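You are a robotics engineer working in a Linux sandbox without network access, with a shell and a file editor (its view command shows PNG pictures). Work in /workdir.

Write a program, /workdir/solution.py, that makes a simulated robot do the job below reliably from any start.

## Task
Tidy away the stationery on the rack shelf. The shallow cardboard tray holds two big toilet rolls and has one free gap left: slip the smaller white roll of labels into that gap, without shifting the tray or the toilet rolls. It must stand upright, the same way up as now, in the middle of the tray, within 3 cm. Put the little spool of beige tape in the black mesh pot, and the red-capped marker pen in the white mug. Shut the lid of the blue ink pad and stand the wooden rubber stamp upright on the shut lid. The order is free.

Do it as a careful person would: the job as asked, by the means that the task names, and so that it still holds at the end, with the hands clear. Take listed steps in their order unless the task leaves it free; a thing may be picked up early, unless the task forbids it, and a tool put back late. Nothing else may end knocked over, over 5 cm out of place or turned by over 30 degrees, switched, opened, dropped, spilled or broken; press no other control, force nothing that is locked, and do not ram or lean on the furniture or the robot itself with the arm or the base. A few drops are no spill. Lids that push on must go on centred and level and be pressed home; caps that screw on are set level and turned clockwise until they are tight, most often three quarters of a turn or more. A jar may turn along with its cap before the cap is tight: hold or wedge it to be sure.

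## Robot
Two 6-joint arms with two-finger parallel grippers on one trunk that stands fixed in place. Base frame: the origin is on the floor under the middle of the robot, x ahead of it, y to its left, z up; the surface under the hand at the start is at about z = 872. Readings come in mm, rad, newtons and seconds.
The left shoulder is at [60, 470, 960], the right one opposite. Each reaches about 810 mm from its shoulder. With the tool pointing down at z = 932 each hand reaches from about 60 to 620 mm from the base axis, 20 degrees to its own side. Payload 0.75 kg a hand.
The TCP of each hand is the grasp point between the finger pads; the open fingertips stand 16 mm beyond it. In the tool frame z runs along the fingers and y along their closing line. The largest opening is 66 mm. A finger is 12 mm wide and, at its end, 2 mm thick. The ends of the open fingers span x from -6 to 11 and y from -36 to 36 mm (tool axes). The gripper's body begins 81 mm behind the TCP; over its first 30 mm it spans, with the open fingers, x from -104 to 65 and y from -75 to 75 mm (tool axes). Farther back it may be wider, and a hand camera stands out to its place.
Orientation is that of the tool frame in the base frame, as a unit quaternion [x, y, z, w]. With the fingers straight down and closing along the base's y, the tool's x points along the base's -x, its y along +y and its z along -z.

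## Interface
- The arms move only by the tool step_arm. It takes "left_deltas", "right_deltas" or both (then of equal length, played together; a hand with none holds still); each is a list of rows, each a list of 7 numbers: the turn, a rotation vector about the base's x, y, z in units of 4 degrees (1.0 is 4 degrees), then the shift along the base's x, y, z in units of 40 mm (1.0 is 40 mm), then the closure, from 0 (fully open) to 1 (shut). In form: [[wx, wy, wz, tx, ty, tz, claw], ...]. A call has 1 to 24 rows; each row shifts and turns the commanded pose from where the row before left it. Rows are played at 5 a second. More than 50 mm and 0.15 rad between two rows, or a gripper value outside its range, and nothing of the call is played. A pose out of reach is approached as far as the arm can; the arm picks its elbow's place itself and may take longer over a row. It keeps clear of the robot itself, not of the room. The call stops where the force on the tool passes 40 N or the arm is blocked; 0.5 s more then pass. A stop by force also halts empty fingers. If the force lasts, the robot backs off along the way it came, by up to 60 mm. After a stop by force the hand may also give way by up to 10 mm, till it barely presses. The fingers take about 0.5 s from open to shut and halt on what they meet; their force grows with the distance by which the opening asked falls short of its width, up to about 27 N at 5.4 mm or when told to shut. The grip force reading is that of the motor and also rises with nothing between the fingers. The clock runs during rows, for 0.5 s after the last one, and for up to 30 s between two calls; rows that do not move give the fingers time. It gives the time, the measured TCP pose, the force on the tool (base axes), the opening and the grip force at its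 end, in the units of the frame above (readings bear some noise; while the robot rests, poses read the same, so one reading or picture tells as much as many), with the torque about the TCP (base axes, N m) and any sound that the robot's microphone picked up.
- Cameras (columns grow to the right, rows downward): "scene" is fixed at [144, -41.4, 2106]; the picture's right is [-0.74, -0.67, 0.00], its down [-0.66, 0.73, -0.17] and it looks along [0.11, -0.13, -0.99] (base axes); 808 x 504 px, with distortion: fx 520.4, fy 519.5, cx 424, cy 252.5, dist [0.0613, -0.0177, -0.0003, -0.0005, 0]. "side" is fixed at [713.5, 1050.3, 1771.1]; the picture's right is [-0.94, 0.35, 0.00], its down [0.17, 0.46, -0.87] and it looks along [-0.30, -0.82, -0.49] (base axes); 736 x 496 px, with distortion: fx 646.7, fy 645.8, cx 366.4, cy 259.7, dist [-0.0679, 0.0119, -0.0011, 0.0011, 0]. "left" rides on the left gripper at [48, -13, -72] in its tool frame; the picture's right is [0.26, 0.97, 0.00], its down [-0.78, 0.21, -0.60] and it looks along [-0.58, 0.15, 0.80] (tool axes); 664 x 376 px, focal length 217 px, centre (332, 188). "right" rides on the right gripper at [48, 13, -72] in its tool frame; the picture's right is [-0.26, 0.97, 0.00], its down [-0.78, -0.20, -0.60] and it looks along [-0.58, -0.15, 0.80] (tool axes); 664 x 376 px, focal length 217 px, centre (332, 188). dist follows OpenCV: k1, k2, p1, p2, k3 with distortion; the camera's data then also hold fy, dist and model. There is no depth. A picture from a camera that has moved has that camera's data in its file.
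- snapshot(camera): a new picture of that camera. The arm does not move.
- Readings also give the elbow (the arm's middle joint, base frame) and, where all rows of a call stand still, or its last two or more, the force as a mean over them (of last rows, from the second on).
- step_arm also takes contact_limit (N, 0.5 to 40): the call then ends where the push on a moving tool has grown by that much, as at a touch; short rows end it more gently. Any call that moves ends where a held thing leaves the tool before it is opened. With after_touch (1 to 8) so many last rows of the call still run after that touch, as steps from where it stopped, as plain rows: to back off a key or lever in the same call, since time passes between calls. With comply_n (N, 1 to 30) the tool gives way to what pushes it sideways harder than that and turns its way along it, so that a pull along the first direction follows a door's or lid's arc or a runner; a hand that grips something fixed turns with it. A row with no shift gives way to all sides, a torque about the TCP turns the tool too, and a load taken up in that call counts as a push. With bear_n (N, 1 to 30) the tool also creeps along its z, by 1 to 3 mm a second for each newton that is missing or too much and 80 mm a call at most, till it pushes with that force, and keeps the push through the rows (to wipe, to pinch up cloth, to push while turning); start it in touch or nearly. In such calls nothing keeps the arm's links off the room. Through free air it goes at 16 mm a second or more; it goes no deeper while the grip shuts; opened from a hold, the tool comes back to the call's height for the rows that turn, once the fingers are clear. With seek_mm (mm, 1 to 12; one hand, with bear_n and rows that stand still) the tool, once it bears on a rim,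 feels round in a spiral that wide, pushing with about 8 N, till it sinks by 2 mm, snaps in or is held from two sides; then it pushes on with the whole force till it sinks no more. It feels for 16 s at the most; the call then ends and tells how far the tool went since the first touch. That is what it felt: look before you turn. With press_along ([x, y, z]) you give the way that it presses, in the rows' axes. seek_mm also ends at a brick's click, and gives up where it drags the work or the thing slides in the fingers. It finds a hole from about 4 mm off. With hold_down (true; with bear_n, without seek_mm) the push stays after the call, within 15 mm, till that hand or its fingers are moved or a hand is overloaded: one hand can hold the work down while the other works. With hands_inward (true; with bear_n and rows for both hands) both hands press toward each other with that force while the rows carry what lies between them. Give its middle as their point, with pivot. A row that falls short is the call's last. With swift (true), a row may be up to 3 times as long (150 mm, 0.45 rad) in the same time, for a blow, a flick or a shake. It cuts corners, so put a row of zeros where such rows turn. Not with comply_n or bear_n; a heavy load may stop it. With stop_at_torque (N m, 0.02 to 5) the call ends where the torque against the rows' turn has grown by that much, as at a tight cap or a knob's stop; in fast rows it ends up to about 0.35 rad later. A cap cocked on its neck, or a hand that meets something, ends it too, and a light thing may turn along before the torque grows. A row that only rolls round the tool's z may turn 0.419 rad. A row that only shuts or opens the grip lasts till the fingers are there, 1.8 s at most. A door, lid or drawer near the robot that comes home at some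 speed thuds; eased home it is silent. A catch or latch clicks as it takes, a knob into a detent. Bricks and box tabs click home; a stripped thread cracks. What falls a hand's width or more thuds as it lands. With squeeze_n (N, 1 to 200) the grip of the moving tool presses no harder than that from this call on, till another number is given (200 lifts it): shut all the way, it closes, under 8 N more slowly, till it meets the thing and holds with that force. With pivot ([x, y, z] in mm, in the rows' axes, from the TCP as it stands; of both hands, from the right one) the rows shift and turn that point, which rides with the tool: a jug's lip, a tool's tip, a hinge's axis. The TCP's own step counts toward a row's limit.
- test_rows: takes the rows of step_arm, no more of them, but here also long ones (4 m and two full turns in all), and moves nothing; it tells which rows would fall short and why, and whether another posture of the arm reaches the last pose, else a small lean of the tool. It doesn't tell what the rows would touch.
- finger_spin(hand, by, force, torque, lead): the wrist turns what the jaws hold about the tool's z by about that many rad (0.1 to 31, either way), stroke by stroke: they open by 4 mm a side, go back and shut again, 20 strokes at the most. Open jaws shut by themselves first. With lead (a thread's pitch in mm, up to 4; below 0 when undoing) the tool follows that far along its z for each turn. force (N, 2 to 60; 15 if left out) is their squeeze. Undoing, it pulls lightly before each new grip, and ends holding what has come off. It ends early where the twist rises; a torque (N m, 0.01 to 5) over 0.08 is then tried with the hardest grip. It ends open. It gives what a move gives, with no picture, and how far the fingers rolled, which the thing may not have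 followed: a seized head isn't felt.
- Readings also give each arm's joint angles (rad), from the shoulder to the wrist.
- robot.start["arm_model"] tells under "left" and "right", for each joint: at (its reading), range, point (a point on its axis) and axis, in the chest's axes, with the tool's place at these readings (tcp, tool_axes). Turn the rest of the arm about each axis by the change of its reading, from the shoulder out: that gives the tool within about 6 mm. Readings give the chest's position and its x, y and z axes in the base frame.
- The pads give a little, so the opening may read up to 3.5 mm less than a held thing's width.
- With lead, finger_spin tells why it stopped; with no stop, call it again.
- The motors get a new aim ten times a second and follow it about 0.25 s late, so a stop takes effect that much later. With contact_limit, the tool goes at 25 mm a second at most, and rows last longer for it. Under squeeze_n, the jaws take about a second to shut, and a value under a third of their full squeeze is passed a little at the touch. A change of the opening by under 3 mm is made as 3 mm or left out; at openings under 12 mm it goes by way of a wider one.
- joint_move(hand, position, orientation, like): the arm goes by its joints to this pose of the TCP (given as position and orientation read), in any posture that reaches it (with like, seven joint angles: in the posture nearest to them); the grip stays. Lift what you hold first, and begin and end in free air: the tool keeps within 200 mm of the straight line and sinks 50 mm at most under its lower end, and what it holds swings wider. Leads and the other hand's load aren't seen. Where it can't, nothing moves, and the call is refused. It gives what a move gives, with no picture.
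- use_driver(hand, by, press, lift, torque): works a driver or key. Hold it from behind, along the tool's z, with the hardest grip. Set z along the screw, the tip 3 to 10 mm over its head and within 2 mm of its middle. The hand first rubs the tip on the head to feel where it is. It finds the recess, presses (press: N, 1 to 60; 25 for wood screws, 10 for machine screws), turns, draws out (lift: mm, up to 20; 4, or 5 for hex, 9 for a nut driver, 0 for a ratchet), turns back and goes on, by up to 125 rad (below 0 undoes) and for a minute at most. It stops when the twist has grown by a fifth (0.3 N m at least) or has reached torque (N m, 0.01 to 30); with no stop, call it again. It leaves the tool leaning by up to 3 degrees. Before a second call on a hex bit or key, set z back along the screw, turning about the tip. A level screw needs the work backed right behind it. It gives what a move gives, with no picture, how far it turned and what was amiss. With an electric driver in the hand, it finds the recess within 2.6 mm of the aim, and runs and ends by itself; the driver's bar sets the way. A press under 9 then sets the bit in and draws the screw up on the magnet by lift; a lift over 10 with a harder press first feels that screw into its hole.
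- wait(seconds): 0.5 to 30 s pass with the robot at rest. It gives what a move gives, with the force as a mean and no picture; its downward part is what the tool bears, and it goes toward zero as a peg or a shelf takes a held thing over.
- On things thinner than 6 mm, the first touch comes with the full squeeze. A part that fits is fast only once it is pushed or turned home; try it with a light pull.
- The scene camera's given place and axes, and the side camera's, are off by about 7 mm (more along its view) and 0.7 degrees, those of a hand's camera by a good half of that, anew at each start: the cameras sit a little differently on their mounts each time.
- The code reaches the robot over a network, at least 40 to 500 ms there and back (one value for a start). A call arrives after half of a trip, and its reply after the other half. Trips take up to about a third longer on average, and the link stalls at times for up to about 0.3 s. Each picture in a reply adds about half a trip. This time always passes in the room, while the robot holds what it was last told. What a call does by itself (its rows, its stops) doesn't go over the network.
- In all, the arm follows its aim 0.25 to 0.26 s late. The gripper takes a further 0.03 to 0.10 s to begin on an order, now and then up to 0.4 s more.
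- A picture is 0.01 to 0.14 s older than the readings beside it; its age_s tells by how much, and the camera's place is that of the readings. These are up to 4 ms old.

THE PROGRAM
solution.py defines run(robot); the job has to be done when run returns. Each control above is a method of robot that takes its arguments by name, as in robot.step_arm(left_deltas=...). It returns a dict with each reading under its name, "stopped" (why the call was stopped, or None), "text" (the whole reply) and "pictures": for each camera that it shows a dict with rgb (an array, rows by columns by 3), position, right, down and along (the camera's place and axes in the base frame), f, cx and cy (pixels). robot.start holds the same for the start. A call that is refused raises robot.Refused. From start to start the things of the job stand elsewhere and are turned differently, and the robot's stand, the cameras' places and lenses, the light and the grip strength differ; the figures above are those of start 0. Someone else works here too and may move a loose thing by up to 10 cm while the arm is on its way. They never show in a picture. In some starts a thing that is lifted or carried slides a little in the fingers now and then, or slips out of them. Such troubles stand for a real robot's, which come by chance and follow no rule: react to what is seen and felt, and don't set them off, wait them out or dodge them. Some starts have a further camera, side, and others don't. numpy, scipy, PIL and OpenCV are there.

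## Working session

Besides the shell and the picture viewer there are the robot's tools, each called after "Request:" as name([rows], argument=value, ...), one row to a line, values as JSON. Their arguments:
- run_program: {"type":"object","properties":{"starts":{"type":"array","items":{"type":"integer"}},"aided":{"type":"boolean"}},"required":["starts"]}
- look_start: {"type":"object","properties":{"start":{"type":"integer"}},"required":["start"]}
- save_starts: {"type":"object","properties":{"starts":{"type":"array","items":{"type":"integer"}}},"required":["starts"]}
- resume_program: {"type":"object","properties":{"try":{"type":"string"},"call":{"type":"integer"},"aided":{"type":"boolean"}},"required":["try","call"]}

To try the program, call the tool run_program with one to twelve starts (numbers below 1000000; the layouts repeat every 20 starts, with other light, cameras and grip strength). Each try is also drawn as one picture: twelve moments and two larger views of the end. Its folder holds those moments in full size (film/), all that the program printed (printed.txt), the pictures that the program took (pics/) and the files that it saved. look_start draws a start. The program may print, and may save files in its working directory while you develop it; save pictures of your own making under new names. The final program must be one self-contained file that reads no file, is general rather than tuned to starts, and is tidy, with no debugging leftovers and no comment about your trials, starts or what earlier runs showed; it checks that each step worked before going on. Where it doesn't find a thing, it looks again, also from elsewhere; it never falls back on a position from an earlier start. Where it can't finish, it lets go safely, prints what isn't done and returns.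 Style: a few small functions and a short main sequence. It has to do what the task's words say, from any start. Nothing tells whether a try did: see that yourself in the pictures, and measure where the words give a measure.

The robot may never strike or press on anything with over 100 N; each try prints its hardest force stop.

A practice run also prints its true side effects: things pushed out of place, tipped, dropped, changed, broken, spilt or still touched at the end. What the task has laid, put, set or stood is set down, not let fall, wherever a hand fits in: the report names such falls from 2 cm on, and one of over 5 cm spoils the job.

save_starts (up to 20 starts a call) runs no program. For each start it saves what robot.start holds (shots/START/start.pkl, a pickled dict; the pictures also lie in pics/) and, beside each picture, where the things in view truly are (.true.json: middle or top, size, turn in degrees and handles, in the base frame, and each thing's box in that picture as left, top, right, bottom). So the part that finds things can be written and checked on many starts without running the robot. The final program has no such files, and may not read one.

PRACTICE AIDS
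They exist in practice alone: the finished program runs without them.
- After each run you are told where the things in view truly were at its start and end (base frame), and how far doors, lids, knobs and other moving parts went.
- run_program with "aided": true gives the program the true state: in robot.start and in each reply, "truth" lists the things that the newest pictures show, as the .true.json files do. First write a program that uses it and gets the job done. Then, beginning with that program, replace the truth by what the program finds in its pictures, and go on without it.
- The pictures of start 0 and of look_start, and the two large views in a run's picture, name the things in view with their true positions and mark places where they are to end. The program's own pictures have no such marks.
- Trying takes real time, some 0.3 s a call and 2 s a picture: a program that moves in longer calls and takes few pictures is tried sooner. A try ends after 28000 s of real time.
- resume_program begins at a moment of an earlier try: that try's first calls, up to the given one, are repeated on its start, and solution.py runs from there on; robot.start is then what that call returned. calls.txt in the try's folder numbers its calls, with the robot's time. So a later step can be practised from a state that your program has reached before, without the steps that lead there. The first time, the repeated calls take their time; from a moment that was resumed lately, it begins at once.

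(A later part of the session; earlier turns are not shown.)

```bash
cd /workdir && cat src/e_world.py src/f_handling.py
```

```text
# ---------------------------------------------------------------- the things on the shelf

class World:
    """The arms and the things, and what the pictures have told about them."""

    FOUND, KEPT = 0.76, 0.55
    FIT_NOISE = np.diag(np.square([0.3, 0.3, 0.6, 0.3 * DEG, 0.3 * DEG, 0.3 * DEG]))
    HELD = (2, 2, 2, 4, 4, 4)
    LOOKOUTS = ((440, -290), (280, -280), (280, -70), (420, -90), (300, -520), (490, -540), (310, 130), (430, 130),
                (200, 40), (200, -200), (210, -420), (230, -660), (400, -660), (560, -400), (520, -140))

    def __init__(self, robot):
        self.belief, self.view = Filter(), None
        self.arms = self.right, self.left = Arm(robot, 'right', self.belief), Arm(robot, 'left', self.belief)
        self.working = self.right
        self.rolls = [toilet_roll(), toilet_roll()]
        self.labels, self.tape, self.pot, self.mug = label_roll(), tape_spool(), pen_pot(), mug()
        self.pen, self.stamp, self.pad = marker_pen(), rubber_stamp(), ink_pad()
        self.tray, self.rack = cardboard_tray(), rack()
        self.things = [*self.rolls, self.pad, self.labels, self.mug, self.pot, self.tape, self.pen, self.stamp]
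        for thing in self.things:
            thing.slot = self.belief.add(np.zeros((6, 6)))

    def pose(self, thing):
        if thing is self.tray:
            a, b = sorted((self.pose(roll)[:3, 3] for roll in self.rolls), key=lambda place: place[1])
            return frame((a + b) / 2, about_z(np.arctan2(b[1] - a[1], b[0] - a[0])))
        pose = moved(thing.base, self.belief.mean[thing.slot])
        return thing.holder.pose() @ pose if thing.holder else pose

    def expect(self, thing, pose, sigma, holder=None):
        """Start afresh on a thing's pose, given in the holder's frame if it has one."""
        thing.base, thing.holder, thing.missing = pose, holder, False
        self.belief.fade(thing.slot, 0, np.multiply(sigma, (1, 1, 1, DEG, DEG, DEG)))

    def scene(self, without=(), seen_from=np.eye(4)):
        known = [thing for thing in self.things if not thing.missing]
        known += [self.tray] if all(roll.base is not None for roll in self.rolls) else []
        return [(thing, np.linalg.inv(seen_from) @ self.pose(thing)) for thing in known if thing not in without]

    def outline(self, thing, camera):
        return Outline(self.view, thing, np.linalg.inv(camera) @ self.pose(thing), self.scene([thing], camera))

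    def fit(self, arm, thing, start, least, in_view):
        """Fit a thing from the pose `start` on, and take the fit in if it has the support and share in view asked."""
        def relative():
            return np.linalg.inv(arm.camera()) @ self.pose(thing)
        jacobian = self.belief.jacobian(relative, (arm.offsets, arm.drift, arm.mount, thing.slot))
        spread = jacobian @ self.belief.cov @ jacobian.T + self.FIT_NOISE
        others = self.scene([thing], arm.camera())
        twist, information = fit_outline(self.view, thing, relative(), spread, others, start)
        support, share = Outline(self.view, thing, moved(relative(), twist), others).support()
        good = support[0] > least * thing.clarity and share[0] > in_view and twist @ np.linalg.solve(spread, twist) < 30
        if good:
            self.belief.update(jacobian, spread, twist, information)
        return good

    def track(self, arm, thing, shifts):
        """Look for a thing, in each of its forms, at shifts from where it is expected."""
        camera, usual, trials = arm.camera(), thing.parts, []
        shifts = shifts @ camera[:3, :3]
        for thing.parts in thing.forms:
            support, share = self.outline(thing, camera).support(shifts)
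            scores = support * (share > 0.25) - 0.004 * np.linalg.norm(shifts, axis=1) + 0.03 * (thing.parts is usual)
            trials.append((scores.max(), shifts[scores.argmax()], thing.parts))
        _, shift, thing.parts = max(trials, key=lambda trial: trial[0])
        start = shifted(np.linalg.inv(camera) @ self.pose(thing), shift)
        good = self.fit(arm, thing, start, *((self.KEPT, 0.25) if thing.parts is usual else (self.FOUND, 0.5)))
        thing.parts = thing.parts if good else usual
        return good

    def candidates(self, arm, thing, area):
        """The best supported poses of a thing on free places of an area of the shelf."""
        camera, found = arm.camera(), []
        to_camera, others = np.linalg.inv(camera), self.scene([thing], camera)
        taken = [(other, np.linalg.inv(pose)) for other, pose in self.scene([thing])
                 if not other.holder and not (other is self.tray and thing in self.rolls)]
        steps = box(np.arange(-22.5, 23, 3), np.arange(-22.5, 23, 3), [0])
        tiles = box(*(np.arange(low + 24, high + 24, 48) for low, high in area.T), [SHELF])
        for tile, (rest, yaws) in product(tiles, thing.rests[:1 if thing.base is None else None]):
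            spots = placed(to_camera, tile + steps + placed(rest, (thing.key or thing.parts[0].centre[2]) * UP))
            tints, keep = (values[0] for values in self.view.at(self.view.pixels(spots)[None]))
            keep &= np.linalg.norm(spots, axis=1) < 480
            if thing.key:
                keep &= likeness(tints - tint(STEEL), thing.parts[0].tint - tint(STEEL)) > 0.8
            for other, to_other in taken if keep.any() else ():
                keep &= other.distance(placed(to_other, tile + steps + 2 * UP)) > 5
            for yaw in yaws if keep.any() else ():
                pose, shifts = to_camera @ frame(tile, about_z(yaw * DEG)) @ rest, steps[keep] @ camera[:3, :3]
                support, share = Outline(self.view, thing, pose, others).support(shifts, 2.5)
                scores = support * np.clip(share / 0.3 - 1.2, 0, 1)
                found.append((scores.max(), shifted(pose, shifts[scores.argmax()])))
        return [pose for score, pose in sorted(found, key=lambda item: -item[0])[:3] if score > 0.35 * thing.clarity]

    def search(self, arm, thing, area):
        """Look for a thing all over an area, given by two corners."""
        before = thing.base, thing.missing, self.belief.mean.copy(), self.belief.cov.copy()
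        for pose in self.candidates(arm, thing, area):
            guess = arm.camera() @ pose
            upright = (50, 50, 0.3, 0.1, 0.1, 30 if thing.key else 0)
            self.expect(thing, guess, upright if guess[2, 2] > 0.99 else (50, 50, 1, 2, 2, 30))
            if self.fit(arm, thing, pose, self.FOUND, 0.65):
                return True
            thing.base, thing.missing, self.belief.mean[:], self.belief.cov[:] = before
        return False

    def look(self, arm):
        """Take a picture. Returns the things that it shows, and those that it should show but does not."""
        self.view, shown, absent = arm.view(), [], []
        span = np.arange(-12, 12.1, 1.5)
        if arm.calibrations < 3 and arm.opening > arm.WIDE - 1:
            arm.calibrations += self.track(arm, arm.fingers, box(span, span, span))
        self.view.cover([placed(np.linalg.inv(arm.lens()), hull) for hull in finger_hulls(arm.opening)])
        if arm.load:
            self.expect(arm.load, np.linalg.inv(arm.grasp()), self.HELD, arm)
        for thing in sorted(self.things, key=lambda thing: (thing.missing, not thing.holder)):
            if thing.stowed or thing.holder not in (None, arm):
                continue
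            if thing.missing:
                shown += [thing] * self.search(arm, thing, WORK_AREA)
                continue
            share = self.outline(thing, arm.camera()).support()[1][0]
            shifts = box(span[::2], span[::2], span[::2]) if thing.holder else box(span, span, [0])
            if share > 0.25 and self.track(arm, thing, shifts):
                shown.append(thing)
            elif share > 0.5:
                found = not thing.holder and self.search(arm, thing, self.pose(thing)[:2, 3] + [[-140], [140]])
                (shown if found else absent).append(thing)
        return shown, absent

    def watch(self, arm, thing, planned):
        """Look, and give up an approach if the thing is no longer where the plan has it."""
        absent = self.look(arm)[1]
        change = between(planned, self.pose(thing)) * (1, 1, 1, 60, 60, 60)
        if thing in absent or np.linalg.norm(change) > 16:
            raise Setback(f'the {thing.name} has moved')

    def distance(self, arm, thing):
        return np.linalg.norm(self.pose(thing)[:3, 3] - arm.chain.shoulder)

    def use(self, arm):
        """Make room for an arm by sending the other one home."""
        if arm is not self.working:
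            self.working.travel(self.working.home)
        self.working = arm
        return arm

    def sweep(self, things):
        """Look from place after place until none of the things is missing."""
        places = np.array(self.LOOKOUTS)
        if things[0].base is not None:
            places = places[np.argsort(np.linalg.norm(places + (20, 0) - self.pose(things[0])[:2, 3], axis=1))]
        for x, y in places:
            if not any(thing.missing for thing in things):
                return
            arm = self.use(self.left if y > 0 else self.right)
            arm.travel(frame((x, y, SHELF + 245), tool_axes(-0.25 if y > 0 else 0.25)))
            self.look(arm)
        if any(thing.missing for thing in things):
            raise Setback('not found: ' + ', '.join(thing.name for thing in things if thing.missing))

    def viewpoints(self, arm, thing):
        """Poses from which the hand's camera has a close and free view of a thing, the best first."""
        place, rated = self.pose(thing)[:3, 3], []
        self.view.cover([placed(np.linalg.inv(arm.lens()), hull) for hull in finger_hulls(arm.opening)])
        x, y, _ = place - arm.chain.shoulder
        held = arm.load and np.linalg.inv(arm.lens()) @ np.linalg.inv(arm.grasp())
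        for turn, shift in product((0, -0.7, 0.7), box((-60, -20, 20, 60), (-70, 0, 70), (170, 205))):
            axes = tool_axes(np.arctan2(y, x) + turn)
            pose = arm.aloft(frame(place + axes @ shift * (1, 1, -1), axes))
            camera, joints = pose @ arm.lens(), arm.solve(pose)
            others = self.scene([thing, arm.load], camera) + ([(arm.load, held)] if arm.load else [])
            relative = np.linalg.inv(camera) @ self.pose(thing)
            share = Outline(self.view, thing, relative, others).support()[1][0]
            slant = np.hypot(*(camera[:2, 3] - place[:2]))
            if abs(pose[1, 3] + 115) < 585 and (joints == joints.clip(*Chain.RANGE)).all():
                rated.append((share - slant / 700 - 0.02 * np.abs(joints - arm.joints).sum(), pose))
        return [pose for _, pose in sorted(rated, key=lambda item: -item[0])]

    def inspect(self, thing):
        """Make sure of a thing's place by a look from close by; returns the arm that looked."""
        for choice in (0, 5, 12, 0):
            self.sweep([thing])
            arm = self.use(min(self.arms, key=lambda arm: (not arm.load, self.distance(arm, thing)
                                                           - 100 * (arm is self.working))))
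            poses = self.viewpoints(arm, thing)
            if poses:
                arm.travel(poses[min(choice, len(poses) - 1)])
                if thing in self.look(arm)[0]:
                    return arm
            thing.missing = choice > 0
        raise Setback(f'no clear view of the {thing.name}')


# ---------------------------------------------------------------- planning and handling

PICK_HEIGHTS, PLACE_HEIGHTS = (110, 60, 25, 0), (112, 75, 40, 12, 0)
TOO_RISKY = 90


def pinch(point, heading, tilt=0.0, roll=0.0, depth=11):
    """The tool's pose when a point lies between the pads, `depth` beyond the TCP."""
    axes = tool_axes(heading, tilt, roll)
    return frame(point - axes @ (5.3, 0, depth), axes)


def all_round(pose):
    return [frame(axes=about_z(turn * DEG)) @ pose for turn in range(0, 360, 10)]


def way_in(arm, pose, heights, direction=UP):
    """Poses that lead down to a pose."""
    return [arm.chain.within_reach(shifted(pose, h * direction)) if h else pose for h in heights]


def risk_meter(world, arm, opening, without=(), load=np.zeros((0, 3))):
    """A function that rates a list of tool poses by how near they come to joint limits and obstacles."""
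    hand = gripper_skin(opening)
    obstacles = []
    for thing, pose in world.scene(without) + [(world.rack, frame(SHELF * UP))]:
        corners = placed(pose, np.vstack(thing.hulls()))
        obstacles.append((thing, np.linalg.inv(pose), corners.min(0) - 20, corners.max(0) + 20))

    def risk(poses):
        joints = np.array([arm.solve(pose) for pose in poses])
        beyond = np.maximum(Chain.RANGE[0] - joints, joints - Chain.RANGE[1]).max()
        total = 4 * np.exp(min(beyond / 0.08, 0)) + 2000 * max(beyond, 0) + 2 * np.abs(joints[:, 3]).max()
        total += 50 * max(*map(arm.chain.overreach, poses), 0.2) - 10 + 200 * (np.abs(np.diff(joints, axis=0)) > 1).any()
        points = np.vstack([placed(pose, hand) for pose in poses] + [placed(pose, load) + 8 * UP for pose in poses])
        gaps = [placed(poses[-1], hand[hand[:, 2] < -10])[:, 2].min() - SHELF]
        low_corner, high_corner = points.min(0), points.max(0)
        for thing, to_thing, low, high in obstacles:
            if (low < high_corner).all() and (high > low_corner).all():
                near = points[points[:, 2] < high[2]]
                near = near[((near > low) & (near < high)).all(1)]
                gaps.append(thing.distance(placed(to_thing, near)).min(initial=30))
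        return total + sum(40 * np.exp(-gap / 3) if gap > 0 else 40 - 30 * gap for gap in gaps)
    return risk


def minimise(cost, bounds):
    best = differential_evolution(cost, bounds, seed=0, popsize=max(8, 24 // len(bounds)), maxiter=6 * len(bounds),
                                  tol=0.02, mutation=(0.4, 0.9), recombination=0.85, polish=False)
    return best.fun, best.x


@dataclass
class Errand:
    """Taking a thing to a target and setting it down.

    `grasps` holds pairs of a family of tool poses, in the thing's frame, and its cost. The fingers open to `opening`
    round a `width`. `goal(values, grasp)` gives the thing's last pose and its cost, for values within `bounds`;
    the thing comes in against `direction`."""

    world: World
    thing: Thing
    target: Thing
    grasps: list
    opening: float
    width: float
    goal: callable
    bounds: list
    direction: tuple = (0, 0, 1)

    def placing_cost(self, arm, grasp):
        load = placed(np.linalg.inv(grasp), skin(self.thing.hulls(), 7))
        risk = risk_meter(self.world, arm, min(self.opening, self.width + 12), [self.thing], load)

        def cost(values):
            pose, extra = self.goal(values, grasp)
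            return extra + risk(way_in(arm, pose @ grasp, PLACE_HEIGHTS, np.array(self.direction)))
        return cost

    def choose(self):
        """The arm and the grasp that are best for both ends of the errand."""
        world, picks, best = self.world, [], (2 * TOO_RISKY, None)
        for arm in world.arms:
            if max(world.distance(arm, self.thing), world.distance(arm, self.target)) < 800:
                risk = risk_meter(world, arm, self.opening, [self.thing])
                for family, extra in self.grasps:
                    costs = [risk(way_in(arm, world.pose(self.thing) @ grasp, PICK_HEIGHTS)) for grasp in family]
                    picks.append((min(costs) + extra, arm, family[np.argmin(costs)]))
        for cost, arm, grasp in sorted(picks, key=lambda pick: pick[0]):
            if cost < min(best[0] - 8, TOO_RISKY):
                total = cost + minimise(self.placing_cost(arm, grasp), self.bounds)[0]
                best = min(best, (total, arm, grasp), key=lambda plan: plan[0])
        if best[1] is None:
            raise Setback(f'no safe way to take the {self.thing.name}')
        return best[1:]

    def pick(self, arm, grasp):
        world, thing = self.world, self.thing
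        planned = world.pose(thing)
        world.use(arm).travel(way_in(arm, planned @ grasp, PICK_HEIGHTS)[0])
        for height in PICK_HEIGHTS[1:-1]:
            arm.line(shifted(world.pose(thing) @ grasp, height * UP))
            world.watch(arm, thing, planned)
            if arm.opening > self.opening + 3:
                arm.grip(self.opening)
        arm.land(world.pose(thing) @ grasp)
        world.watch(arm, thing, planned)
        arm.grip(0)
        if abs(arm.opening - self.width) > 4:
            arm.grip(self.opening)
            raise Setback(f'the fingers missed the {thing.name}')
        origin = world.pose(thing)
        world.expect(thing, np.linalg.inv(arm.pose()) @ origin, world.HELD, arm)
        arm.load = thing
        arm.line(shifted(arm.pose(), 15 * UP), 5)
        world.look(arm)
        return origin

    def place(self, arm):
        world, direction = self.world, np.array(self.direction)
        world.inspect(self.target)
        planned = world.pose(self.target)
        cost, values = minimise(self.placing_cost(arm, arm.grasp()), self.bounds)
        if cost > 1.5 * TOO_RISKY:
            raise Setback(f'no safe way to set the {self.thing.name} down')

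        def tool(height):
            return shifted(self.goal(values, arm.grasp())[0] @ arm.grasp(), height * direction)
        world.use(arm).travel(tool(PLACE_HEIGHTS[0]))
        for height in PLACE_HEIGHTS[:-1]:
            arm.settle(tool(height), 12, 2)
            world.watch(arm, self.target, planned)
            if self.placing_cost(arm, arm.grasp())(values) > cost + 40:
                raise Setback(f'the {self.thing.name} has slid in the fingers')
        arm.settle(tool(0), 4)

    def put_back(self, arm, origin):
        self.world.use(arm).travel(origin @ arm.grasp())
        arm.land(origin @ arm.grasp())

    def release(self, arm):
        self.world.expect(self.thing, self.world.pose(self.thing), (3, 3, 1.5, 3, 3, 5 if self.thing.key else 0))
        arm.load = None
        arm.grip(min(self.opening, self.width + 14))
        arm.line(shifted(arm.pose(), 35 * UP), 9)
        arm.withdraw()

    def run(self):
        self.world.inspect(self.thing)
        arm, grasp = self.choose()
        origin = self.pick(arm, grasp)
        for _ in range(4):
            if arm.load and succeeds(self.place, arm):
                return self.release(arm)
        if arm.load:
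            succeeds(self.put_back, arm, origin)
        if arm.load:
            self.release(arm)
        raise Setback(f'the {self.thing.name} has to be taken again')
```

```bash
cd /workdir && cat src/g_job.py dbg_tail.py build.sh ed.py replay.py r1.py
```

```text
# ---------------------------------------------------------------- the job

def labels_are_in_gap(world):
    world.sweep(world.rolls)
    world.inspect(world.labels)
    pose = np.linalg.inv(world.pose(world.tray)) @ world.pose(world.labels)
    return np.hypot(*pose[:2, 3]) < 27 and pose[2, 3] < 10 and pose[2, 2] > 0.98


def put_labels_in_gap(world):
    """One finger goes into the core. The roll comes in from the side where the gap widens."""
    def goal(values, _):
        return world.pose(world.tray) @ frame((0, 18, 4.5), about_z(values[0])), 0
    grasps = [(all_round(pinch((0.7, side * 22, 40.5), 0, depth=16)), 0) for side in (-1, 1)]
    direction = UP + 0.3 * world.pose(world.tray)[:3, 1]
    Errand(world, world.labels, world.rolls[0], grasps, 38, 24, goal, [(-np.pi, np.pi)], direction).run()


def holds(world, container, thing, zone, colour, area):
    """Whether a thing is not to be seen on the shelf, while its colour shows in the container."""
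    for _ in range(2):
        if not thing.missing:
            return False
        thing.stowed = False
        arm = world.inspect(container)
        pose = np.linalg.inv(arm.camera()) @ world.pose(container)
        if thing.missing and world.view.area(placed(pose, zone), colour) > area:
            thing.stowed = True
            return True
    return False


def stow(world, thing, container, grasps, opening, width, stem):
    """Lower a thing into a container as far as the hand fits. `stem(grasp)` is the frame at its lower end."""
    def goal(values, grasp):
        yaw, lean_x, lean_y, x, y, fall = values
        foot = world.pose(container)[:3, 3] + (x, y, container.hollow[1] + 1 + fall)
        pose = frame(foot, spin((lean_x, lean_y, 0)) @ about_z(yaw)) @ np.linalg.inv(stem(grasp))
        return pose, fall + 3 * max(fall - 32, 0) + 12 * np.hypot(lean_x, lean_y)
    bounds = [(-np.pi, np.pi), (-0.4, 0.4), (-0.4, 0.4), (-18, 18), (-18, 18), (2, 42)]
    Errand(world, thing, container, grasps, opening, width, goal, bounds).run()
    thing.missing = True


def tape_is_in_pot(world):
    return holds(world, world.pot, world.tape, lathe((30, 10), (30, 35)), BEIGE, 300)


def put_tape_in_pot(world):
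    """The spool is held by its upper pin, so that the fingers follow it into the pot."""
    grasps = [(all_round(pinch((0, 0, 32.5 + 5 * np.cos(tilt) + 5 * np.sin(tilt)), 0, tilt)), 10 * tilt)
              for tilt in np.array([10, 20, 30]) * DEG]
    stow(world, world.tape, world.pot, grasps, 26, 6.5, lambda _: np.eye(4))


def pen_is_in_mug(world):
    return holds(world, world.mug, world.pen, lathe((35, 95), (65, 125), (35, 140)), RED, 40)


def put_pen_in_mug(world):
    """The pen is taken aslant near one end, so that the other end can hang down."""
    def stem(grasp):
        x, turn = (110.6, -90) if grasp[0, 3] < 44 else (-23, 90)
        return frame((x, 0, PEN_AXIS), about_y(turn * DEG))
    grasps = [([pinch((x, 0, 1.8 + 4.9 * np.sin(tilt)), heading, tilt, roll, depth=16)], 0)
              for x, heading in ((14, 0), (76, np.pi)) for roll in (0, np.pi) for tilt in np.array([20, 30, 42]) * DEG]
    stow(world, world.pen, world.mug, grasps, 36, 17, stem)


def lid_angle(world):
    return LID_ANGLES[world.pad.forms.index(world.pad.parts)]


def lid_is_shut(world):
    world.inspect(world.pad)
    return lid_angle(world) == 0


def shut_lid(world):
    """The shut fingertips come down behind the lid and lead it round its hinge."""
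    def arc(values):
        angles = np.linspace(lid_angle(world) + 24, -1, 21)
        tips = [placed(world.pose(world.pad) @ lid_frame(angle), (0, -54, 6)) for angle in angles]
        return [pinch(tip + 5 * np.sin(values[1]) * UP, *values, depth=16) for tip in tips]

    def cost(values):
        poses = arc(values)
        return 20 * values[1] + past_pad(way_in(arm, poses[0], PICK_HEIGHTS)) + past_others(poses[::4])
    arm, planned = min(world.arms, key=lambda arm: world.distance(arm, world.pad)), world.pose(world.pad)
    past_pad, past_others = risk_meter(world, arm, 0), risk_meter(world, arm, 0, [world.pad])
    risk, values = minimise(cost, [(-np.pi, np.pi), (0, 0.7), (-np.pi, np.pi)])
    if risk > TOO_RISKY:
        raise Setback('no safe way to the lid')
    world.use(arm).travel(shifted(arc(values)[0], PICK_HEIGHTS[0] * UP))
    arm.line(shifted(arc(values)[0], 50 * UP))
    world.watch(arm, world.pad, planned)
    arm.grip(0)
    arm.settle(arc(values)[0], 12, 2)
    arm.follow([arm.chain.within_reach(pose) for pose in arc(values)])
    arm.line(arc(values)[-1])
    world.pad.parts = world.pad.forms[0]
    arm.withdraw()


def stamp_is_on_lid(world):
    if not lid_is_shut(world):
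        raise Setback('the lid is not shut')
    world.inspect(world.stamp)
    pose = np.linalg.inv(world.pose(world.pad)) @ world.pose(world.stamp)
    return np.hypot(*pose[:2, 3]) < 20 and pose[2, 3] > 8 and pose[2, 2] > 0.98


def stand_stamp_on_lid(world):
    def goal(values, _):
        return world.pose(world.pad) @ frame((0, 0, 15.5), about_z(values[0])), 4 * abs(np.sin(values[0]))
    grasps = [(all_round(pinch((0, 0, 60), 0, tilt, depth=3)), 20 * tilt) for tilt in np.array([0, 12, 24, 36, 48]) * DEG]
    Errand(world, world.stamp, world.pad, grasps, 56, 29, goal, [(-np.pi, np.pi)]).run()


STEPS = (('the label roll is not in the gap', labels_are_in_gap, put_labels_in_gap),
         ('the tape is not in the pot', tape_is_in_pot, put_tape_in_pot),
         ('the lid is not shut', lid_is_shut, shut_lid),
         ('the stamp is not on the lid', stamp_is_on_lid, stand_stamp_on_lid),
         ('the pen is not in the mug', pen_is_in_mug, put_pen_in_mug))


def achieve(world, is_done, do, tries=4):
    """Do a step until a look shows that it is done."""
    for left in range(tries, -1, -1):
        try:
            if is_done(world):
                return True
            if left:
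                do(world)
        except Setback as setback:
            print('setback:', setback)
            succeeds(world.working.withdraw)
    return False


def run(robot):
    world = World(robot)
    succeeds(world.sweep, world.things)
    for _ in ('do', 'make sure'):
        undone = [complaint for complaint, is_done, do in STEPS if not achieve(world, is_done, do)]
    succeeds(world.working.travel, world.working.home)
    print('not done: ' + '; '.join(undone) if undone else 'all done')


# ======================= development only =======================
import pickle as _pk, time as _tm, builtins as _bi
np.set_printoptions(precision=1, suppress=True, linewidth=220)
_LOG, _FOCUS, _SUM = [], [], []
_F = open('dbg.txt', 'w')
def _p(*a): _bi.print(*a, file=_F, flush=True)
def print(*a):
    _p('>>>', *a); _SUM.append(f'[{_RB.n}] ' + ' '.join(map(str, a)).replace('setback: ', '').replace('the force on the tool passed its limit ', '')[:70])
_NAMES = {'label roll': 'label roll', 'tape spool': 'tape roll on its spool', 'mesh pot': 'pen pot', 'mug': 'mug', 'marker pen': 'marker pen', 'stamp': 'rubber stamp', 'ink pad': 'ink pad', 'toilet roll': 'toilet roll'}
class _Rob:
    def __init__(s, r): s.r = r; s.start = r.start; s.Refused = r.Refused; s.n = 0; s.truth = None; s.t = 0
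    def step_arm(s, **k):
        s.n += 1; r = s.r.step_arm(**k); s.t = r['time']; s.last = r
        _LOG.append(('step', k, r))
        extra = [l for l in r['text'].split('\n') if not l.startswith(('time', 'left_', 'right_', 'chest', 'left joints', 'right joints', 'truth', 'stops so far'))]
        if extra: _p(f'   [{s.n}] t={s.t}', ' | '.join(extra)[:260])
        return r
    def snapshot(s, camera):
        s.n += 1; r = s.r.snapshot(camera=camera); s.truth = r.get('truth'); s.pic = r['pictures'][camera]
        _LOG.append(('snap', camera, r)); return r
def _overlay(w, arm, shown):
    im = np.ascontiguousarray(arm.robot.pic['rgb'][:, :, ::-1]); v = w.view
    for t, p in w.scene((), arm.camera()):
        o = Outline(v, t, p, w.scene([t], arm.camera()))
        if len(o.points):
            for u in v.pixels(o.points):
                if abs(u).max() < 3000: cv2.circle(im, tuple(np.round(u).astype(int)), 0, (0, 255, 0) if t in shown else (0, 0, 255), -1)
    cv2.putText(im, str(arm.robot.n), (4, 370), 0, .7, (0, 255, 255), 2)
    cv2.imwrite(f'ov_{arm.robot.n:03d}.jpg', im, [cv2.IMWRITE_JPEG_QUALITY, 92])
_look = World.look
def look(w, arm):
    t0 = _tm.time(); shown, absent = _look(w, arm); rb = arm.robot; out = []
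    for t in shown + absent:
        sup, sh = w.outline(t, arm.camera()).support()
        out.append(f"{'' if t in shown else '!'}{t.name[:4]} {sup[0]:.2f}/{sh[0]:.1f}".replace('0.', '.') + (f'@{lid_angle(w)}' if t is w.pad else ''))
    _p(f'[{rb.n}] {arm.side[0]}{arm.calibrations} {arm.pose()[:3,3].round()} w{arm.opening:.0f} {_tm.time()-t0:.0f}s:', ' '.join(out))
    out = []
    for t in _FOCUS if rb.truth else ():
        c = [x for x in rb.truth if x['name'] == _NAMES[t.name]]
        if c and t.base is not None:
            P = w.pose(t); mid = placed(P, {'marker pen': (43.8, 0, 9), 'stamp': (0, 0, 39), 'tape spool': (0, 0, 21), 'label roll': (0, 0, 26), 'mesh pot': (0, 0, 49), 'mug': (0, 0, 47), 'ink pad': (0, 0, 7), 'toilet roll': (0, 0, 53)}[t.name])
            c = min(c, key=lambda x: np.linalg.norm(x['centre'] - mid)); ce = np.array(c['centre'])
            if t.name == 'mug': ce = ce - about_z(c['yaw'] * DEG)[:, 0] * 19
            out.append(f"{t.name[:4]} {ce.round()} tilt {c.get('tilt')}/{np.degrees(np.arccos(min(P[2,2],1))):.0f} err {mid-ce}")
    if out: _p('        T', ' | '.join(out))
    _overlay(w, arm, shown); return shown, absent
World.look = look
_choose = Errand.choose
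def choose(s):
    _FOCUS[:] = [s.thing, s.target]; t0 = _tm.time(); arm, g = _choose(s); P = s.world.pose(s.thing) @ g
    _p(f'== {s.thing.name}: {arm.side} tool z {(P[:3,2]*100).round()} q {np.degrees(arm.solve(P)).round()} ({_tm.time()-t0:.0f}s)'); return arm, g
Errand.choose = choose
_min = minimise
def minimise(c, b):
    f, x = _min(c, b); _p(f'      plan {f:.1f}', x.round(2).tolist()); return f, x
_grip = Arm.grip
def grip(s, o):
    _grip(s, o); _p(f"   [{s.robot.n}] grip {o} -> {s.opening}")
Arm.grip = grip
_settle = Arm.settle
def settle(s, g, *a):
    n = s.robot.n; _settle(s, g, *a); _p(f"   [{s.robot.n}] settle x{s.robot.n-n} err {between(s.chain.within_reach(g), s.pose())[:3]} F{np.round(s.robot.last[s.side+'_wrist_force'])}")
Arm.settle = settle
_area = View.area
def area(s, c, col):
    a = _area(s, c, col); _p(f'      area {a:.0f}'); return a
View.area = area
_run = run
def run(robot):
    global _RB
    _RB = _Rob(robot); t0 = _tm.time()
    try: _run(_RB)
    finally:
        _bi.print('; '.join(_SUM)[-700:], '| real', round(_tm.time() - t0))
        _pk.dump((robot.start, _LOG), open('log.pkl', 'wb'))
#!/bin/bash
# build.sh -> final solution.py ; build.sh dbg -> with the development tail
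cd /workdir
cat src/[a-z]*.py > solution.py
[ "$1" = dbg ] && cat dbg_tail.py >> solution.py
python -m py_compile solution.py && wc -l solution.py
def sub(p,*pairs):
    s=open(p).read()
    for a,b in pairs:
        assert s.count(a)==1,(p,a,s.count(a))
        s=s.replace(a,b)
    open(p,'w').write(s)
"""replay(run, hook): re-runs the run's own solution.py on its log; hook(ns, world, arm, n, truth) after every look. Plans are read from dbg.txt order-independently by recomputation."""
import pickle, sys, numpy as np, glob
np.set_printoptions(precision=1, suppress=True, linewidth=200)
class End(BaseException): pass
def replay(run, hook=None, until=10**9, source=None):
    st, L = pickle.load(open(f'/workdir/runs/{run}/log.pkl', 'rb'))
    src = source or open(f'/workdir/runs/{run}/solution.py').read().split('# ======================= development only')[0]
    ns = {}; exec(compile(src, 'sol', 'exec'), ns)
    class R:
        start = st; n = 0
        class Refused(Exception): pass
        def nxt(s, kind):
            if s.n >= min(until, len(L)): raise End
            k, a, r = L[s.n]; s.n += 1
            assert k == kind, (s.n, k, kind); s.last = r; return r
        def step_arm(s, **k): return s.nxt('step')
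        def snapshot(s, camera): return s.nxt('snap')
    rb = R(); look = ns['World'].look; box = {}
    def lk(w, arm):
        box['w'] = w; out = look(w, arm)
        if hook: hook(ns, w, arm, rb.n, {t['name']: t for t in rb.last.get('truth') or []})
        return out
    ns['World'].look = lk
    try: ns['run'](rb)
    except End: pass
    return ns, box['w']
from replay import *
def hook(ns,w,arm,n,T):
    for t,top in ((w.labels,52),(w.tape,31)):
        if t.missing: continue
        P=np.linalg.inv(arm.pose())@w.pose(t); p=ns['placed'](P,(0,0,top))
        if np.linalg.norm(p)<45 : print(n,t.name,'held' if t.holder else '    ',p,'axis',P[:3,2]*57,'w',arm.opening)
    if n in (128,130,134,149,153) and '2' in sys.argv[1][-1]:
        c=np.array(T['pen pot']['centre']); pts=ns['placed'](arm.pose(),ns['gripper_skin'](arm.opening)); rel=ns['placed'](np.linalg.inv(w.pose(w.pot)),pts)
        low=rel[:,2]<98; r=np.hypot(*rel[low,:2].T)
        if low.any():
            i=np.where(low)[0][r.argmax()]; print('   pot: max r',r.max(),'at tool',ns['gripper_skin'](arm.opening)[i],rel[i],'TCP',ns['placed'](np.linalg.inv(w.pose(w.pot)),arm.pose()[:3,3]))
replay(sys.argv[1],hook,int(sys.argv[2]))
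```

```bash
cd /workdir && wc -l runs/009_start2/dbg.txt && sed -n 160,330p runs/009_start2/dbg.txt | cut -c1-210
```

```text
1197 runs/009_start2/dbg.txt
        T tape [ 536.  -31. 1024.] tilt 24/24 err [ 6.9  4.8 -0.9] | mesh [536. -32. 921.] tilt 0/0 err [7.  4.6 0. ]
   [166] settle x3 err [-1.1  0.2 -2.2] F[-14. -10.  -4.]
[167] r3 [ 543.  -38. 1012.] w6 1s: tape .79/.7 mesh .64/.6
        T tape [532. -33. 983.] tilt 20/20 err [ 7.6  4.1 -0.9] | mesh [536. -32. 921.] tilt 0/0 err [6.9 4.1 0. ]
   [169] settle x2 err [-0.6  0.  -1. ] F[-24. -21.  -7.]
[170] r3 [543. -38. 979.] w6 1s: tape .68/.7 mesh .58/.5
        T tape [532. -34. 949.] tilt 19/18 err [ 7.1  4.1 -0.5] | mesh [536. -32. 921.] tilt 0/0 err [6.7 3.8 0. ]
   [173] settle x3 err [-0.6 -0.2 -2.6] F[-20. -18.   0.]
[174] r3 [543. -39. 949.] w6 1s: !tape .44/.7
        T tape [531. -35. 919.] tilt 18/18 err [ 7.9  3.8 -0.4] | mesh [531. -49. 930.] tilt 17/0 err [11.7 20.8 -9. ]
   [177] settle x3 err [2.7 1.2 9. ] F[-0. -3. 22.]
   [178] grip 20.5 -> 6.5
   [182] t=302.6 stopped in row 1 (right hand): the force on the tool passed its limit at 40 N (the readings are from after the stop); the commanded pose is now the measured one
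>>> setback: stopped in row 1 (right hand): the force on the tool passed its limit at 40 N (the readings are from after the stop); the commanded pose is now the measured one
   [184] t=307.3 stopped in row 6 (right hand): the force on the tool passed its limit at 40 N (the readings are from after the stop); the commanded pose is now the measured one
>>> setback: stopped in row 6 (right hand): the force on the tool passed its limit at 40 N (the readings are from after the stop); the commanded pose is now the measured one
[187] r3 [ 521.  -25. 1073.] w7 3s: !mesh .02/.7 !tape -.00/1.0
        T tape [ 516.  -16. 1044.] tilt 25/20 err [  26.6  -13.3 -125.7] | mesh [ 508.  -29. 1055.] tilt 23/0 err [  34.7    0.8 -134. ]
[189] r3 [ 501.  -63. 1070.] w7 3s: ink  .67/.3@100 !mesh .02/.8 !tape .05/1.0
        T tape [ 492.  -84. 1027.] tilt 26/20 err [  50.6   54.7 -108.7] | mesh [ 492.  -77. 1053.] tilt 12/0 err [  50.8   48.9 -132. ]
[191] r3 [ 518. -141. 1118.] w8 6s: !mesh -.07/.7
        T tape [ 498. -155. 1074.] tilt 32/20 err [  44.6  125.7 -155.7] | mesh [ 503. -152. 1100.] tilt 9/0 err [  39.8  123.9 -179. ]
   [192] t=328.0 heard: thud
[193] r3 [ 421.  -90. 1120.] w66 6s: toil .76/.3 toil .72/.9 labe .60/.7 stam .84/.5 !mesh .00/1.0
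        T tape [656. 140. 893.] tilt 159/20 err [-113.4 -169.3   25.3] | mesh [468.  86. 912.] tilt 90/0 err [  74.8 -114.2    9. ]
[196] l2 [ 434.  127. 1109.] w66 7s: toil .69/.3 ink  .66/.6@0 stam .72/.5
        T tape [656. 140. 893.] tilt 159/20 err [-113.4 -169.3   25.3] | mesh [473.  84. 911.] tilt 91/0 err [  68.6 -111.    10. ]
[199] r3 [ 279.  -72. 1114.] w66 12s: toil .50/.3 labe .54/.3 mug .53/.5 mark .75/.4 stam .87/1.0 !mesh .01/1.0
        T tape [656. 140. 893.] tilt 159/20 err [-113.4 -169.3   25.3] | mesh [473.  84. 911.] tilt 91/0 err [  68.6 -111.    10. ]
[202] l3 [ 314.  137. 1113.] w66 6s: ink  .71/1.0@100 stam .82/.3 !mesh -.08/.6
        T tape [656. 140. 893.] tilt 159/20 err [-113.4 -169.3   25.3] | mesh [473.  84. 911.] tilt 91/0 err [  68.1 -110.6   10. ]
[205] r3 [ 440. -293. 1113.] w66 6s: toil .77/.9 toil .81/.7 labe .76/1.0 mug .56/.9 stam .84/.6
        T tape [656. 140. 893.] tilt 159/20 err [-113.4 -169.3   25.3] | mesh [473.  84. 911.] tilt 91/0 err [  68.1 -110.7   10. ]
[208] l3 [ 195.   41. 1115.] w66 6s: ink  .51/.8@100 stam .88/1.0 !mesh .01/1.0
        T tape [656. 140. 893.] tilt 159/20 err [-113.4 -169.3   25.3] | mesh [473.  84. 911.] tilt 91/0 err [  68.2 -110.8   10. ]
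[211] r3 [ 280. -279. 1116.] w66 8s: toil .77/.4 toil .68/.9 labe .62/1.0 mark .80/1.0
        T tape [656. 140. 893.] tilt 159/20 err [-113.4 -169.3   25.3] | mesh [473.  84. 911.] tilt 91/0 err [  68.2 -110.8   10. ]
[213] r3 [ 199. -199. 1115.] w66 8s: toil .51/.9 labe .71/.7 mark .78/1.0 !mesh .03/1.0
        T tape [656. 140. 893.] tilt 159/20 err [-113.4 -169.3   25.3] | mesh [473.  84. 911.] tilt 91/0 err [  68.2 -110.7   10. ]
[215] r3 [ 562. -400. 1116.] w66 8s: 
        T tape [656. 140. 893.] tilt 159/20 err [-113.4 -169.3   25.3] | mesh [473.  84. 911.] tilt 91/0 err [  68.2 -110.7   10. ]
[217] r3 [ 209. -420. 1123.] w66 6s: toil .69/.9 toil .42/.4 labe .62/.9 mug .58/.7 mark .82/1.0
        T tape [656. 140. 893.] tilt 159/20 err [-113.4 -169.3   25.3] | mesh [473.  84. 911.] tilt 91/0 err [  68.2 -110.6   10. ]
[219] r3 [ 490. -539. 1110.] w66 4s: toil .72/.7 mug .61/1.0
        T tape [656. 140. 893.] tilt 159/20 err [-113.4 -169.3   25.3] | mesh [473.  84. 911.] tilt 91/0 err [  68.2 -110.5   10. ]
[221] r3 [ 299. -522. 1120.] w66 6s: toil .63/.5 mug .51/1.0 mark .81/1.0
        T tape [656. 140. 893.] tilt 159/20 err [-113.4 -169.3   25.3] | mesh [473.  84. 911.] tilt 91/0 err [  68.3 -110.4   10. ]
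[223] r3 [ 401. -660. 1116.] w66 4s: 
        T tape [656. 140. 893.] tilt 159/20 err [-113.4 -169.3   25.3] | mesh [473.  84. 911.] tilt 91/0 err [  68.3 -110.4   10. ]
[225] r3 [ 231. -661. 1117.] w66 5s: mug .42/1.0 mark .80/.8
        T tape [656. 140. 893.] tilt 159/20 err [-113.4 -169.3   25.3] | mesh [473.  84. 911.] tilt 91/0 err [  68.3 -110.3   10. ]
>>> setback: not found: tape spool
[228] r3 [ 496.  -63. 1040.] w66 5s: !mesh -.01/1.0
        T tape [656. 140. 893.] tilt 159/20 err [-113.4 -169.3   25.3] | mesh [473.  84. 911.] tilt 91/0 err [  68.3 -110.3   10. ]
[230] r3 [ 481.  -29. 1074.] w66 5s: toil .78/.4 !mesh .00/1.0
        T tape [656. 140. 893.] tilt 159/20 err [-113.4 -169.3   25.3] | mesh [473.  84. 911.] tilt 91/0 err [  68.2 -110.3   10. ]
[232] r3 [ 520. -140. 1123.] w66 5s: toil .68/.3
        T tape [656. 140. 893.] tilt 159/20 err [-113.4 -169.3   25.3] | mesh [473.  84. 911.] tilt 91/0 err [  68.3 -110.3   10. ]
[234] r3 [ 422.  -91. 1113.] w66 6s: toil .77/.3 toil .71/.8 ink  .61/.4@100 labe .59/.7 stam .84/.5
        T tape [656. 140. 893.] tilt 159/20 err [-113.4 -169.3   25.3] | mesh [473.  84. 911.] tilt 91/0 err [  68.3 -110.4   10. ]
[237] l3 [ 432.  127. 1109.] w66 5s: toil .68/.3 ink  .67/.6@0 stam .68/.5
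        T tape [656. 140. 893.] tilt 159/20 err [-113.4 -169.3   25.3] | mesh [473.  84. 911.] tilt 91/0 err [  68.1 -110.1   10. ]
[240] r3 [ 279.  -69. 1116.] w66 7s: toil .50/.3 labe .52/.3 mug .54/.5 mark .78/.3 stam .87/1.0
        T tape [656. 140. 893.] tilt 159/20 err [-113.4 -169.3   25.3] | mesh [473.  84. 911.] tilt 91/0 err [  68.1 -110.2   10. ]
[243] l3 [ 315.  135. 1113.] w66 6s: ink  .74/1.0@100 stam .81/.3
        T tape [656. 140. 893.] tilt 159/20 err [-113.4 -169.3   25.3] | mesh [473.  84. 911.] tilt 91/0 err [  67.8 -110.    10. ]
[246] r3 [ 441. -291. 1115.] w66 6s: toil .77/.9 toil .82/.7 labe .75/1.0 mug .56/.9 stam .85/.6
        T tape [656. 140. 893.] tilt 159/20 err [-113.4 -169.3   25.3] | mesh [473.  84. 911.] tilt 91/0 err [  67.9 -110.    10. ]
[249] l3 [ 197.   39. 1117.] w66 6s: ink  .52/.8@100 stam .88/1.0
        T tape [656. 140. 893.] tilt 159/20 err [-113.4 -169.3   25.3] | mesh [473.  84. 911.] tilt 91/0 err [  67.9 -110.    10. ]
[252] r3 [ 278. -279. 1117.] w66 6s: toil .77/.4 toil .68/.9 labe .62/1.0 mark .80/1.0
        T tape [656. 140. 893.] tilt 159/20 err [-113.4 -169.3   25.3] | mesh [473.  84. 911.] tilt 91/0 err [  67.9 -110.    10. ]
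[254] r3 [ 200. -200. 1116.] w66 5s: toil .53/.9 labe .69/.8 mark .78/1.0
        T tape [656. 140. 893.] tilt 159/20 err [-113.4 -169.3   25.3] | mesh [473.  84. 911.] tilt 91/0 err [  67.9 -110.    10. ]
[256] r3 [ 561. -397. 1116.] w66 5s: 
        T tape [656. 140. 893.] tilt 159/20 err [-113.4 -169.3   25.3] | mesh [473.  84. 911.] tilt 91/0 err [  67.9 -110.    10. ]
[258] r3 [ 211. -425. 1122.] w66 7s: toil .67/.9 toil .38/.3 labe .60/.9 mug .58/.8 mark .82/1.0
        T tape [656. 140. 893.] tilt 159/20 err [-113.4 -169.3   25.3] | mesh [473.  84. 911.] tilt 91/0 err [  67.9 -109.9   10. ]
[260] r3 [ 490. -540. 1110.] w66 6s: toil .73/.7 mug .62/1.0
        T tape [656. 140. 893.] tilt 159/20 err [-113.4 -169.3   25.3] | mesh [473.  84. 911.] tilt 91/0 err [  67.9 -109.9   10. ]
[262] r3 [ 298. -520. 1119.] w66 6s: toil .64/.5 mug .51/1.0 mark .81/1.0
        T tape [656. 140. 893.] tilt 159/20 err [-113.4 -169.3   25.3] | mesh [473.  84. 911.] tilt 91/0 err [  67.9 -109.8   10. ]
[264] r3 [ 402. -658. 1117.] w66 7s: 
        T tape [656. 140. 893.] tilt 159/20 err [-113.4 -169.3   25.3] | mesh [473.  84. 911.] tilt 91/0 err [  67.9 -109.8   10. ]
[266] r3 [ 229. -661. 1120.] w66 6s: mug .42/1.0 mark .80/.7
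        T tape [656. 140. 893.] tilt 159/20 err [-113.4 -169.3   25.3] | mesh [473.  84. 911.] tilt 91/0 err [  67.9 -109.7   10. ]
>>> setback: not found: mesh pot
[269] l3 [ 378.  142. 1069.] w66 7s: ink  .87/1.0@100
        T tape [656. 140. 893.] tilt 159/20 err [-113.4 -169.3   25.3] | mesh [473.  84. 911.] tilt 91/0 err [  67.9 -109.8   10. ]
      plan 4.7 [0.72, 0.02, 2.76]
[272] l3 [349.  59. 988.] w66 5s: ink  .76/.6@100 stam .63/.7 !mark .04/1.0
        T tape [656. 140. 893.] tilt 159/20 err [-113.4 -169.3   25.3] | mesh [473.  84. 911.] tilt 91/0 err [  68.1 -109.9   10. ]
   [273] grip 0 -> 0.0
   [274] settle x1 err [-1.  -0.3 -0.4] F[ 2. -2.  6.]
   [275] t=686.3 heard: thud
   [279] grip 66.0 -> 66.0
[281] l3 [ 388.  141. 1040.] w66 7s: toil .53/.8 ink  .79/1.0@0 labe .42/.3 mark .56/1.0 stam .75/1.0 !toil .58/.2
        T tape [656. 140. 893.] tilt 159/20 err [-113.4 -169.3   25.3] | mesh [474.  83. 912.] tilt 90/0 err [  66.8 -108.6    9. ]
[283] l3 [ 386.  144. 1042.] w66 7s: toil .62/.5 toil .53/.8 ink  .79/1.0@0 labe .42/.3 mark .58/1.0 stam .76/1.0
        T tape [656. 140. 893.] tilt 159/20 err [-113.4 -169.3   25.3] | mesh [474.  83. 912.] tilt 90/0 err [  66.8 -108.6    9. ]
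[285] l3 [ 382.   22. 1038.] w66 6s: toil .48/.7 toil .56/.7 labe .43/.3 mark .59/1.0 stam .77/1.0 !mug .19/.6
        T tape [656. 140. 893.] tilt 159/20 err [-113.4 -169.3   25.3] | mesh [474.  83. 912.] tilt 90/0 err [  66.8 -108.7    9. ]
[287] l3 [ 386.   18. 1043.] w66 6s: toil .50/.7 toil .57/.8 labe .42/.3 mark .61/1.0 stam .81/1.0 !mug .21/.6
        T tape [656. 140. 893.] tilt 159/20 err [-113.4 -169.3   25.3] | mesh [474.  83. 912.] tilt 90/0 err [  66.9 -108.7    9. ]
      plan 5564.1 [-1.97]
      plan 1.0 [0.01]
== stamp: left tool z [   0.   -0. -100.] q [ -55.   49.   37.   -1.   94. -152.] (1s)
[291] l3 [382.   2. 973.] w66 4s: ink  .78/.7@0 stam .88/1.0
        T stam [379.  -5. 911.] tilt 0/0 err [ 4.3  3.6 -0.7] | ink  [386. 124. 879.] tilt 0/0 err [3.2 1.1 0.1]
   [292] grip 56 -> 56.1
[294] l3 [384.   2. 963.] w56 5s: ink  .77/.6@0 stam .87/1.0
        T stam [379.  -5. 911.] tilt 0/0 err [ 4.4  3.6 -0.7] | ink  [386. 124. 879.] tilt 0/0 err [3.3 1.2 0.1]
   [296] settle x2 err [ 0.2 -0.8  1.7] F[-18.  27.  -6.]
   [300] settle x3 err [-0.   0.  -0.9] F[ 5. -7.  2.]
[301] l3 [383.   3. 933.] w56 4s: ink  .72/.6@0 stam .84/1.0
        T stam [379.  -5. 911.] tilt 0/0 err [ 4.4  3.5 -0.7] | ink  [386. 124. 879.] tilt 0/0 err [3.3 1.2 0.1]
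   [302] grip 0 -> 27.2
[304] l3 [383.   3. 947.] w27 4s: stam .84/.7 ink  .70/.4@0
        T stam [380.  -5. 925.] tilt 1/0 err [ 4.4  2.1 -0.1] | ink  [386. 124. 879.] tilt 0/0 err [3.3 1.3 0.1]
[308] l3 [ 322.   99. 1080.] w27 6s: stam .78/.7 toil .51/.8 toil .44/.4 ink  .81/.9@0 !mug .26/.6
        T stam [ 319.  103. 1057.] tilt 2/2 err [2.9 2.9 0.6] | ink  [386. 124. 879.] tilt 0/0 err [3.4 1.4 0.1]
      plan 1.0 [0.0]
   [310] settle x1 err [ 1.5 -1.  -0.2] F[-17.  17. -10.]
[311] l3 [ 390.  118. 1059.] w27 5s: stam .74/.7 toil .58/.6 ink  .80/.8@0 labe .47/.3 mark .60/1.0
        T stam [ 388.  121. 1038.] tilt 1/1 err [ 2.9  3.8 -0.7] | ink  [386. 124. 879.] tilt 0/0 err [3.4 1.3 0.1]
   [312] settle x1 err [-0.5 -0.8  0.3] F[ 17. -19.   6.]
[313] l3 [ 388.  119. 1024.] w27 5s: stam .77/.7 ink  .80/.7@0 labe .43/.3 mark .58/1.0
        T stam [ 386.  121. 1002.] tilt 1/0 err [ 3.4  4.  -0.2] | ink  [386. 124. 879.] tilt 0/0 err [3.4 1.3 0.1]
   [314] settle x1 err [-0.7  0.   1. ] F[ 2. -3.  6.]
[315] l3 [388. 119. 989.] w27 5s: stam .79/.7 ink  .80/.7@0 mark .54/1.0
        T stam [386. 122. 968.] tilt 1/0 err [ 2.7  3.8 -0.7] | ink  [386. 124. 879.] tilt 0/0 err [3.4 1.3 0.1]
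   [316] settle x1 err [-0.7 -0.4  0.2] F[ 2. -1.  6.]
[317] l3 [388. 118. 960.] w27 4s: stam .80/.7 ink  .81/.7@0 mark .70/.4
        T stam [386. 121. 939.] tilt 1/0 err [2.9 4.4 0.1] | ink  [386. 124. 879.] tilt 0/0 err [3.4 1.3 0.1]
   [320] settle x3 err [-0.1 -1.   2.2] F[ 6. -9. 14.]
   [321] grip 43 -> 43.2
   [324] grip 66.0 -> 66.0
[326] l3 [ 377.  140. 1041.] w66 6s: ink  .83/1.0@0 stam .88/1.0
        T stam [387. 121. 928.] tilt 0/1 err [2.1 3.6 2. ] | ink  [386. 124. 879.] tilt 0/0 err [3.5 1.3 0.1]
[328] l3 [ 403.  112. 1060.] w66 7s: ink  .86/.8@0 stam .90/1.0
        T stam [387. 121. 928.] tilt 0/0 err [1.9 3.4 3.1] | ink  [386. 124. 879.] tilt 0/0 err [3.5 1.3 0.1]
[331] r3 [ 341. -472. 1076.] w66 6s: toil .68/.4 labe .60/.3 mug .57/1.0 mark .75/1.0
        T stam [387. 121. 928.] tilt 0/0 err [1.9 3.4 3.1] | ink  [386. 124. 879.] tilt 0/0 err [3.5 1.3 0.1]
      plan 5.5 [1.05, -0.0, -0.0, -7.59, 6.26, 2.03]
== marker pen: right tool z [  2.  34. -94.] q [-36.  -5. 135.  17.  66.  45.] (2s)
[334] r3 [ 275. -560.  946.] w66 3s: mark .65/.8
        T mark [ 274. -516.  881.] tilt 0/0 err [ 5.6  1.  -0. ] | mug [ 477. -518.  919.] tilt 0/0 err [5.5 3.3 0.6]
   [335] grip 36 -> 36.0
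[337] r3 [ 279. -558.  914.] w36 2s: mark .62/.8
        T mark [ 274. -516.  881.] tilt 0/0 err [ 5.7  1.  -0. ] | mug [ 477. -518.  919.] tilt 0/0 err [5.6 3.3 0.6]
   [338] settle x1 err [-1.   1.   0.5] F[ 0. -2.  7.]
   [340] settle x1 err [ 0.5 -1.  -0. ] F[ 0. -3.  8.]
[341] r3 [ 278. -559.  888.] w36 1s: mark .59/.7
        T mark [ 274. -516.  881.] tilt 0/0 err [ 5.7  1.1 -0. ] | mug [ 477. -518.  919.] tilt 0/0 err [5.6 3.3 0.6]
   [342] grip 0 -> 15.6
[344] r3 [ 278. -558.  902.] w16 2s: mark .68/.5
        T mark [ 274. -516.  894.] tilt 2/0 err [5.8 1.2 0.6] | mug [ 477. -518.  919.] tilt 0/0 err [5.6 3.3 0.6]
[347] r3 [ 547. -480. 1048.] w16 4s: mark .50/.5 mug .58/.9
        T mark [ 517. -456. 1020.] tilt 28/21 err [2.1 4.7 7.7] | mug [ 477. -518.  919.] tilt 0/0 err [5.6 3.3 0.6]
      plan 5.4 [1.19, -0.0, -0.0, -4.33, 14.23, 2.04]
   [349] settle x1 err [-0.1  0.   1.5] F[15. -9.  2.]
[350] r3 [ 476. -506. 1108.] w16 2s: toil .57/.6 stam .57/1.0
        T mark [ 474. -492. 1064.] tilt 101/90 err [ 4.5 -9.6 -0.8] | mug [ 477. -518.  919.] tilt 0/0 err [5.6 3.4 0.6]
   [353] settle x3 err [1.1 0.5 5.2] F[-12.   8.  12.]
[354] r3 [ 476. -504. 1078.] w16 2s: toil .47/.3 toil .39/.6 ink  .78/.4@0 stam .55/.8
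        T mark [ 474. -490. 1034.] tilt 102/90 err [ 4.4 -9.2 -0.1] | mug [ 478. -517.  920.] tilt 2/0 err [ 4.7  2.4 -0.4]
   [357] settle x3 err [-0.2  0.1 -1. ] F[12. -9. -4.]
[358] r3 [ 475. -507. 1035.] w16 3s: toil .50/.4 toil .37/.5 ink  .80/.4@0 stam .58/.8
        T mark [ 476. -484.  994.] tilt 114/90 err [  1.1 -17.6  -3.4] | mug [ 476. -491.  927.] tilt 28/0 err [  6.8 -23.5  -7.4]
   [361] t=889.9 stopped in row 3 (right hand): the force on the tool passed its limit at 40 N (the readings are from after the stop); the commanded pose is now the measured one
>>> setback: stopped in row 3 (right hand): the force on the tool passed its limit at 40 N (the readings are from after the stop); the commanded pose is now the measured one
```

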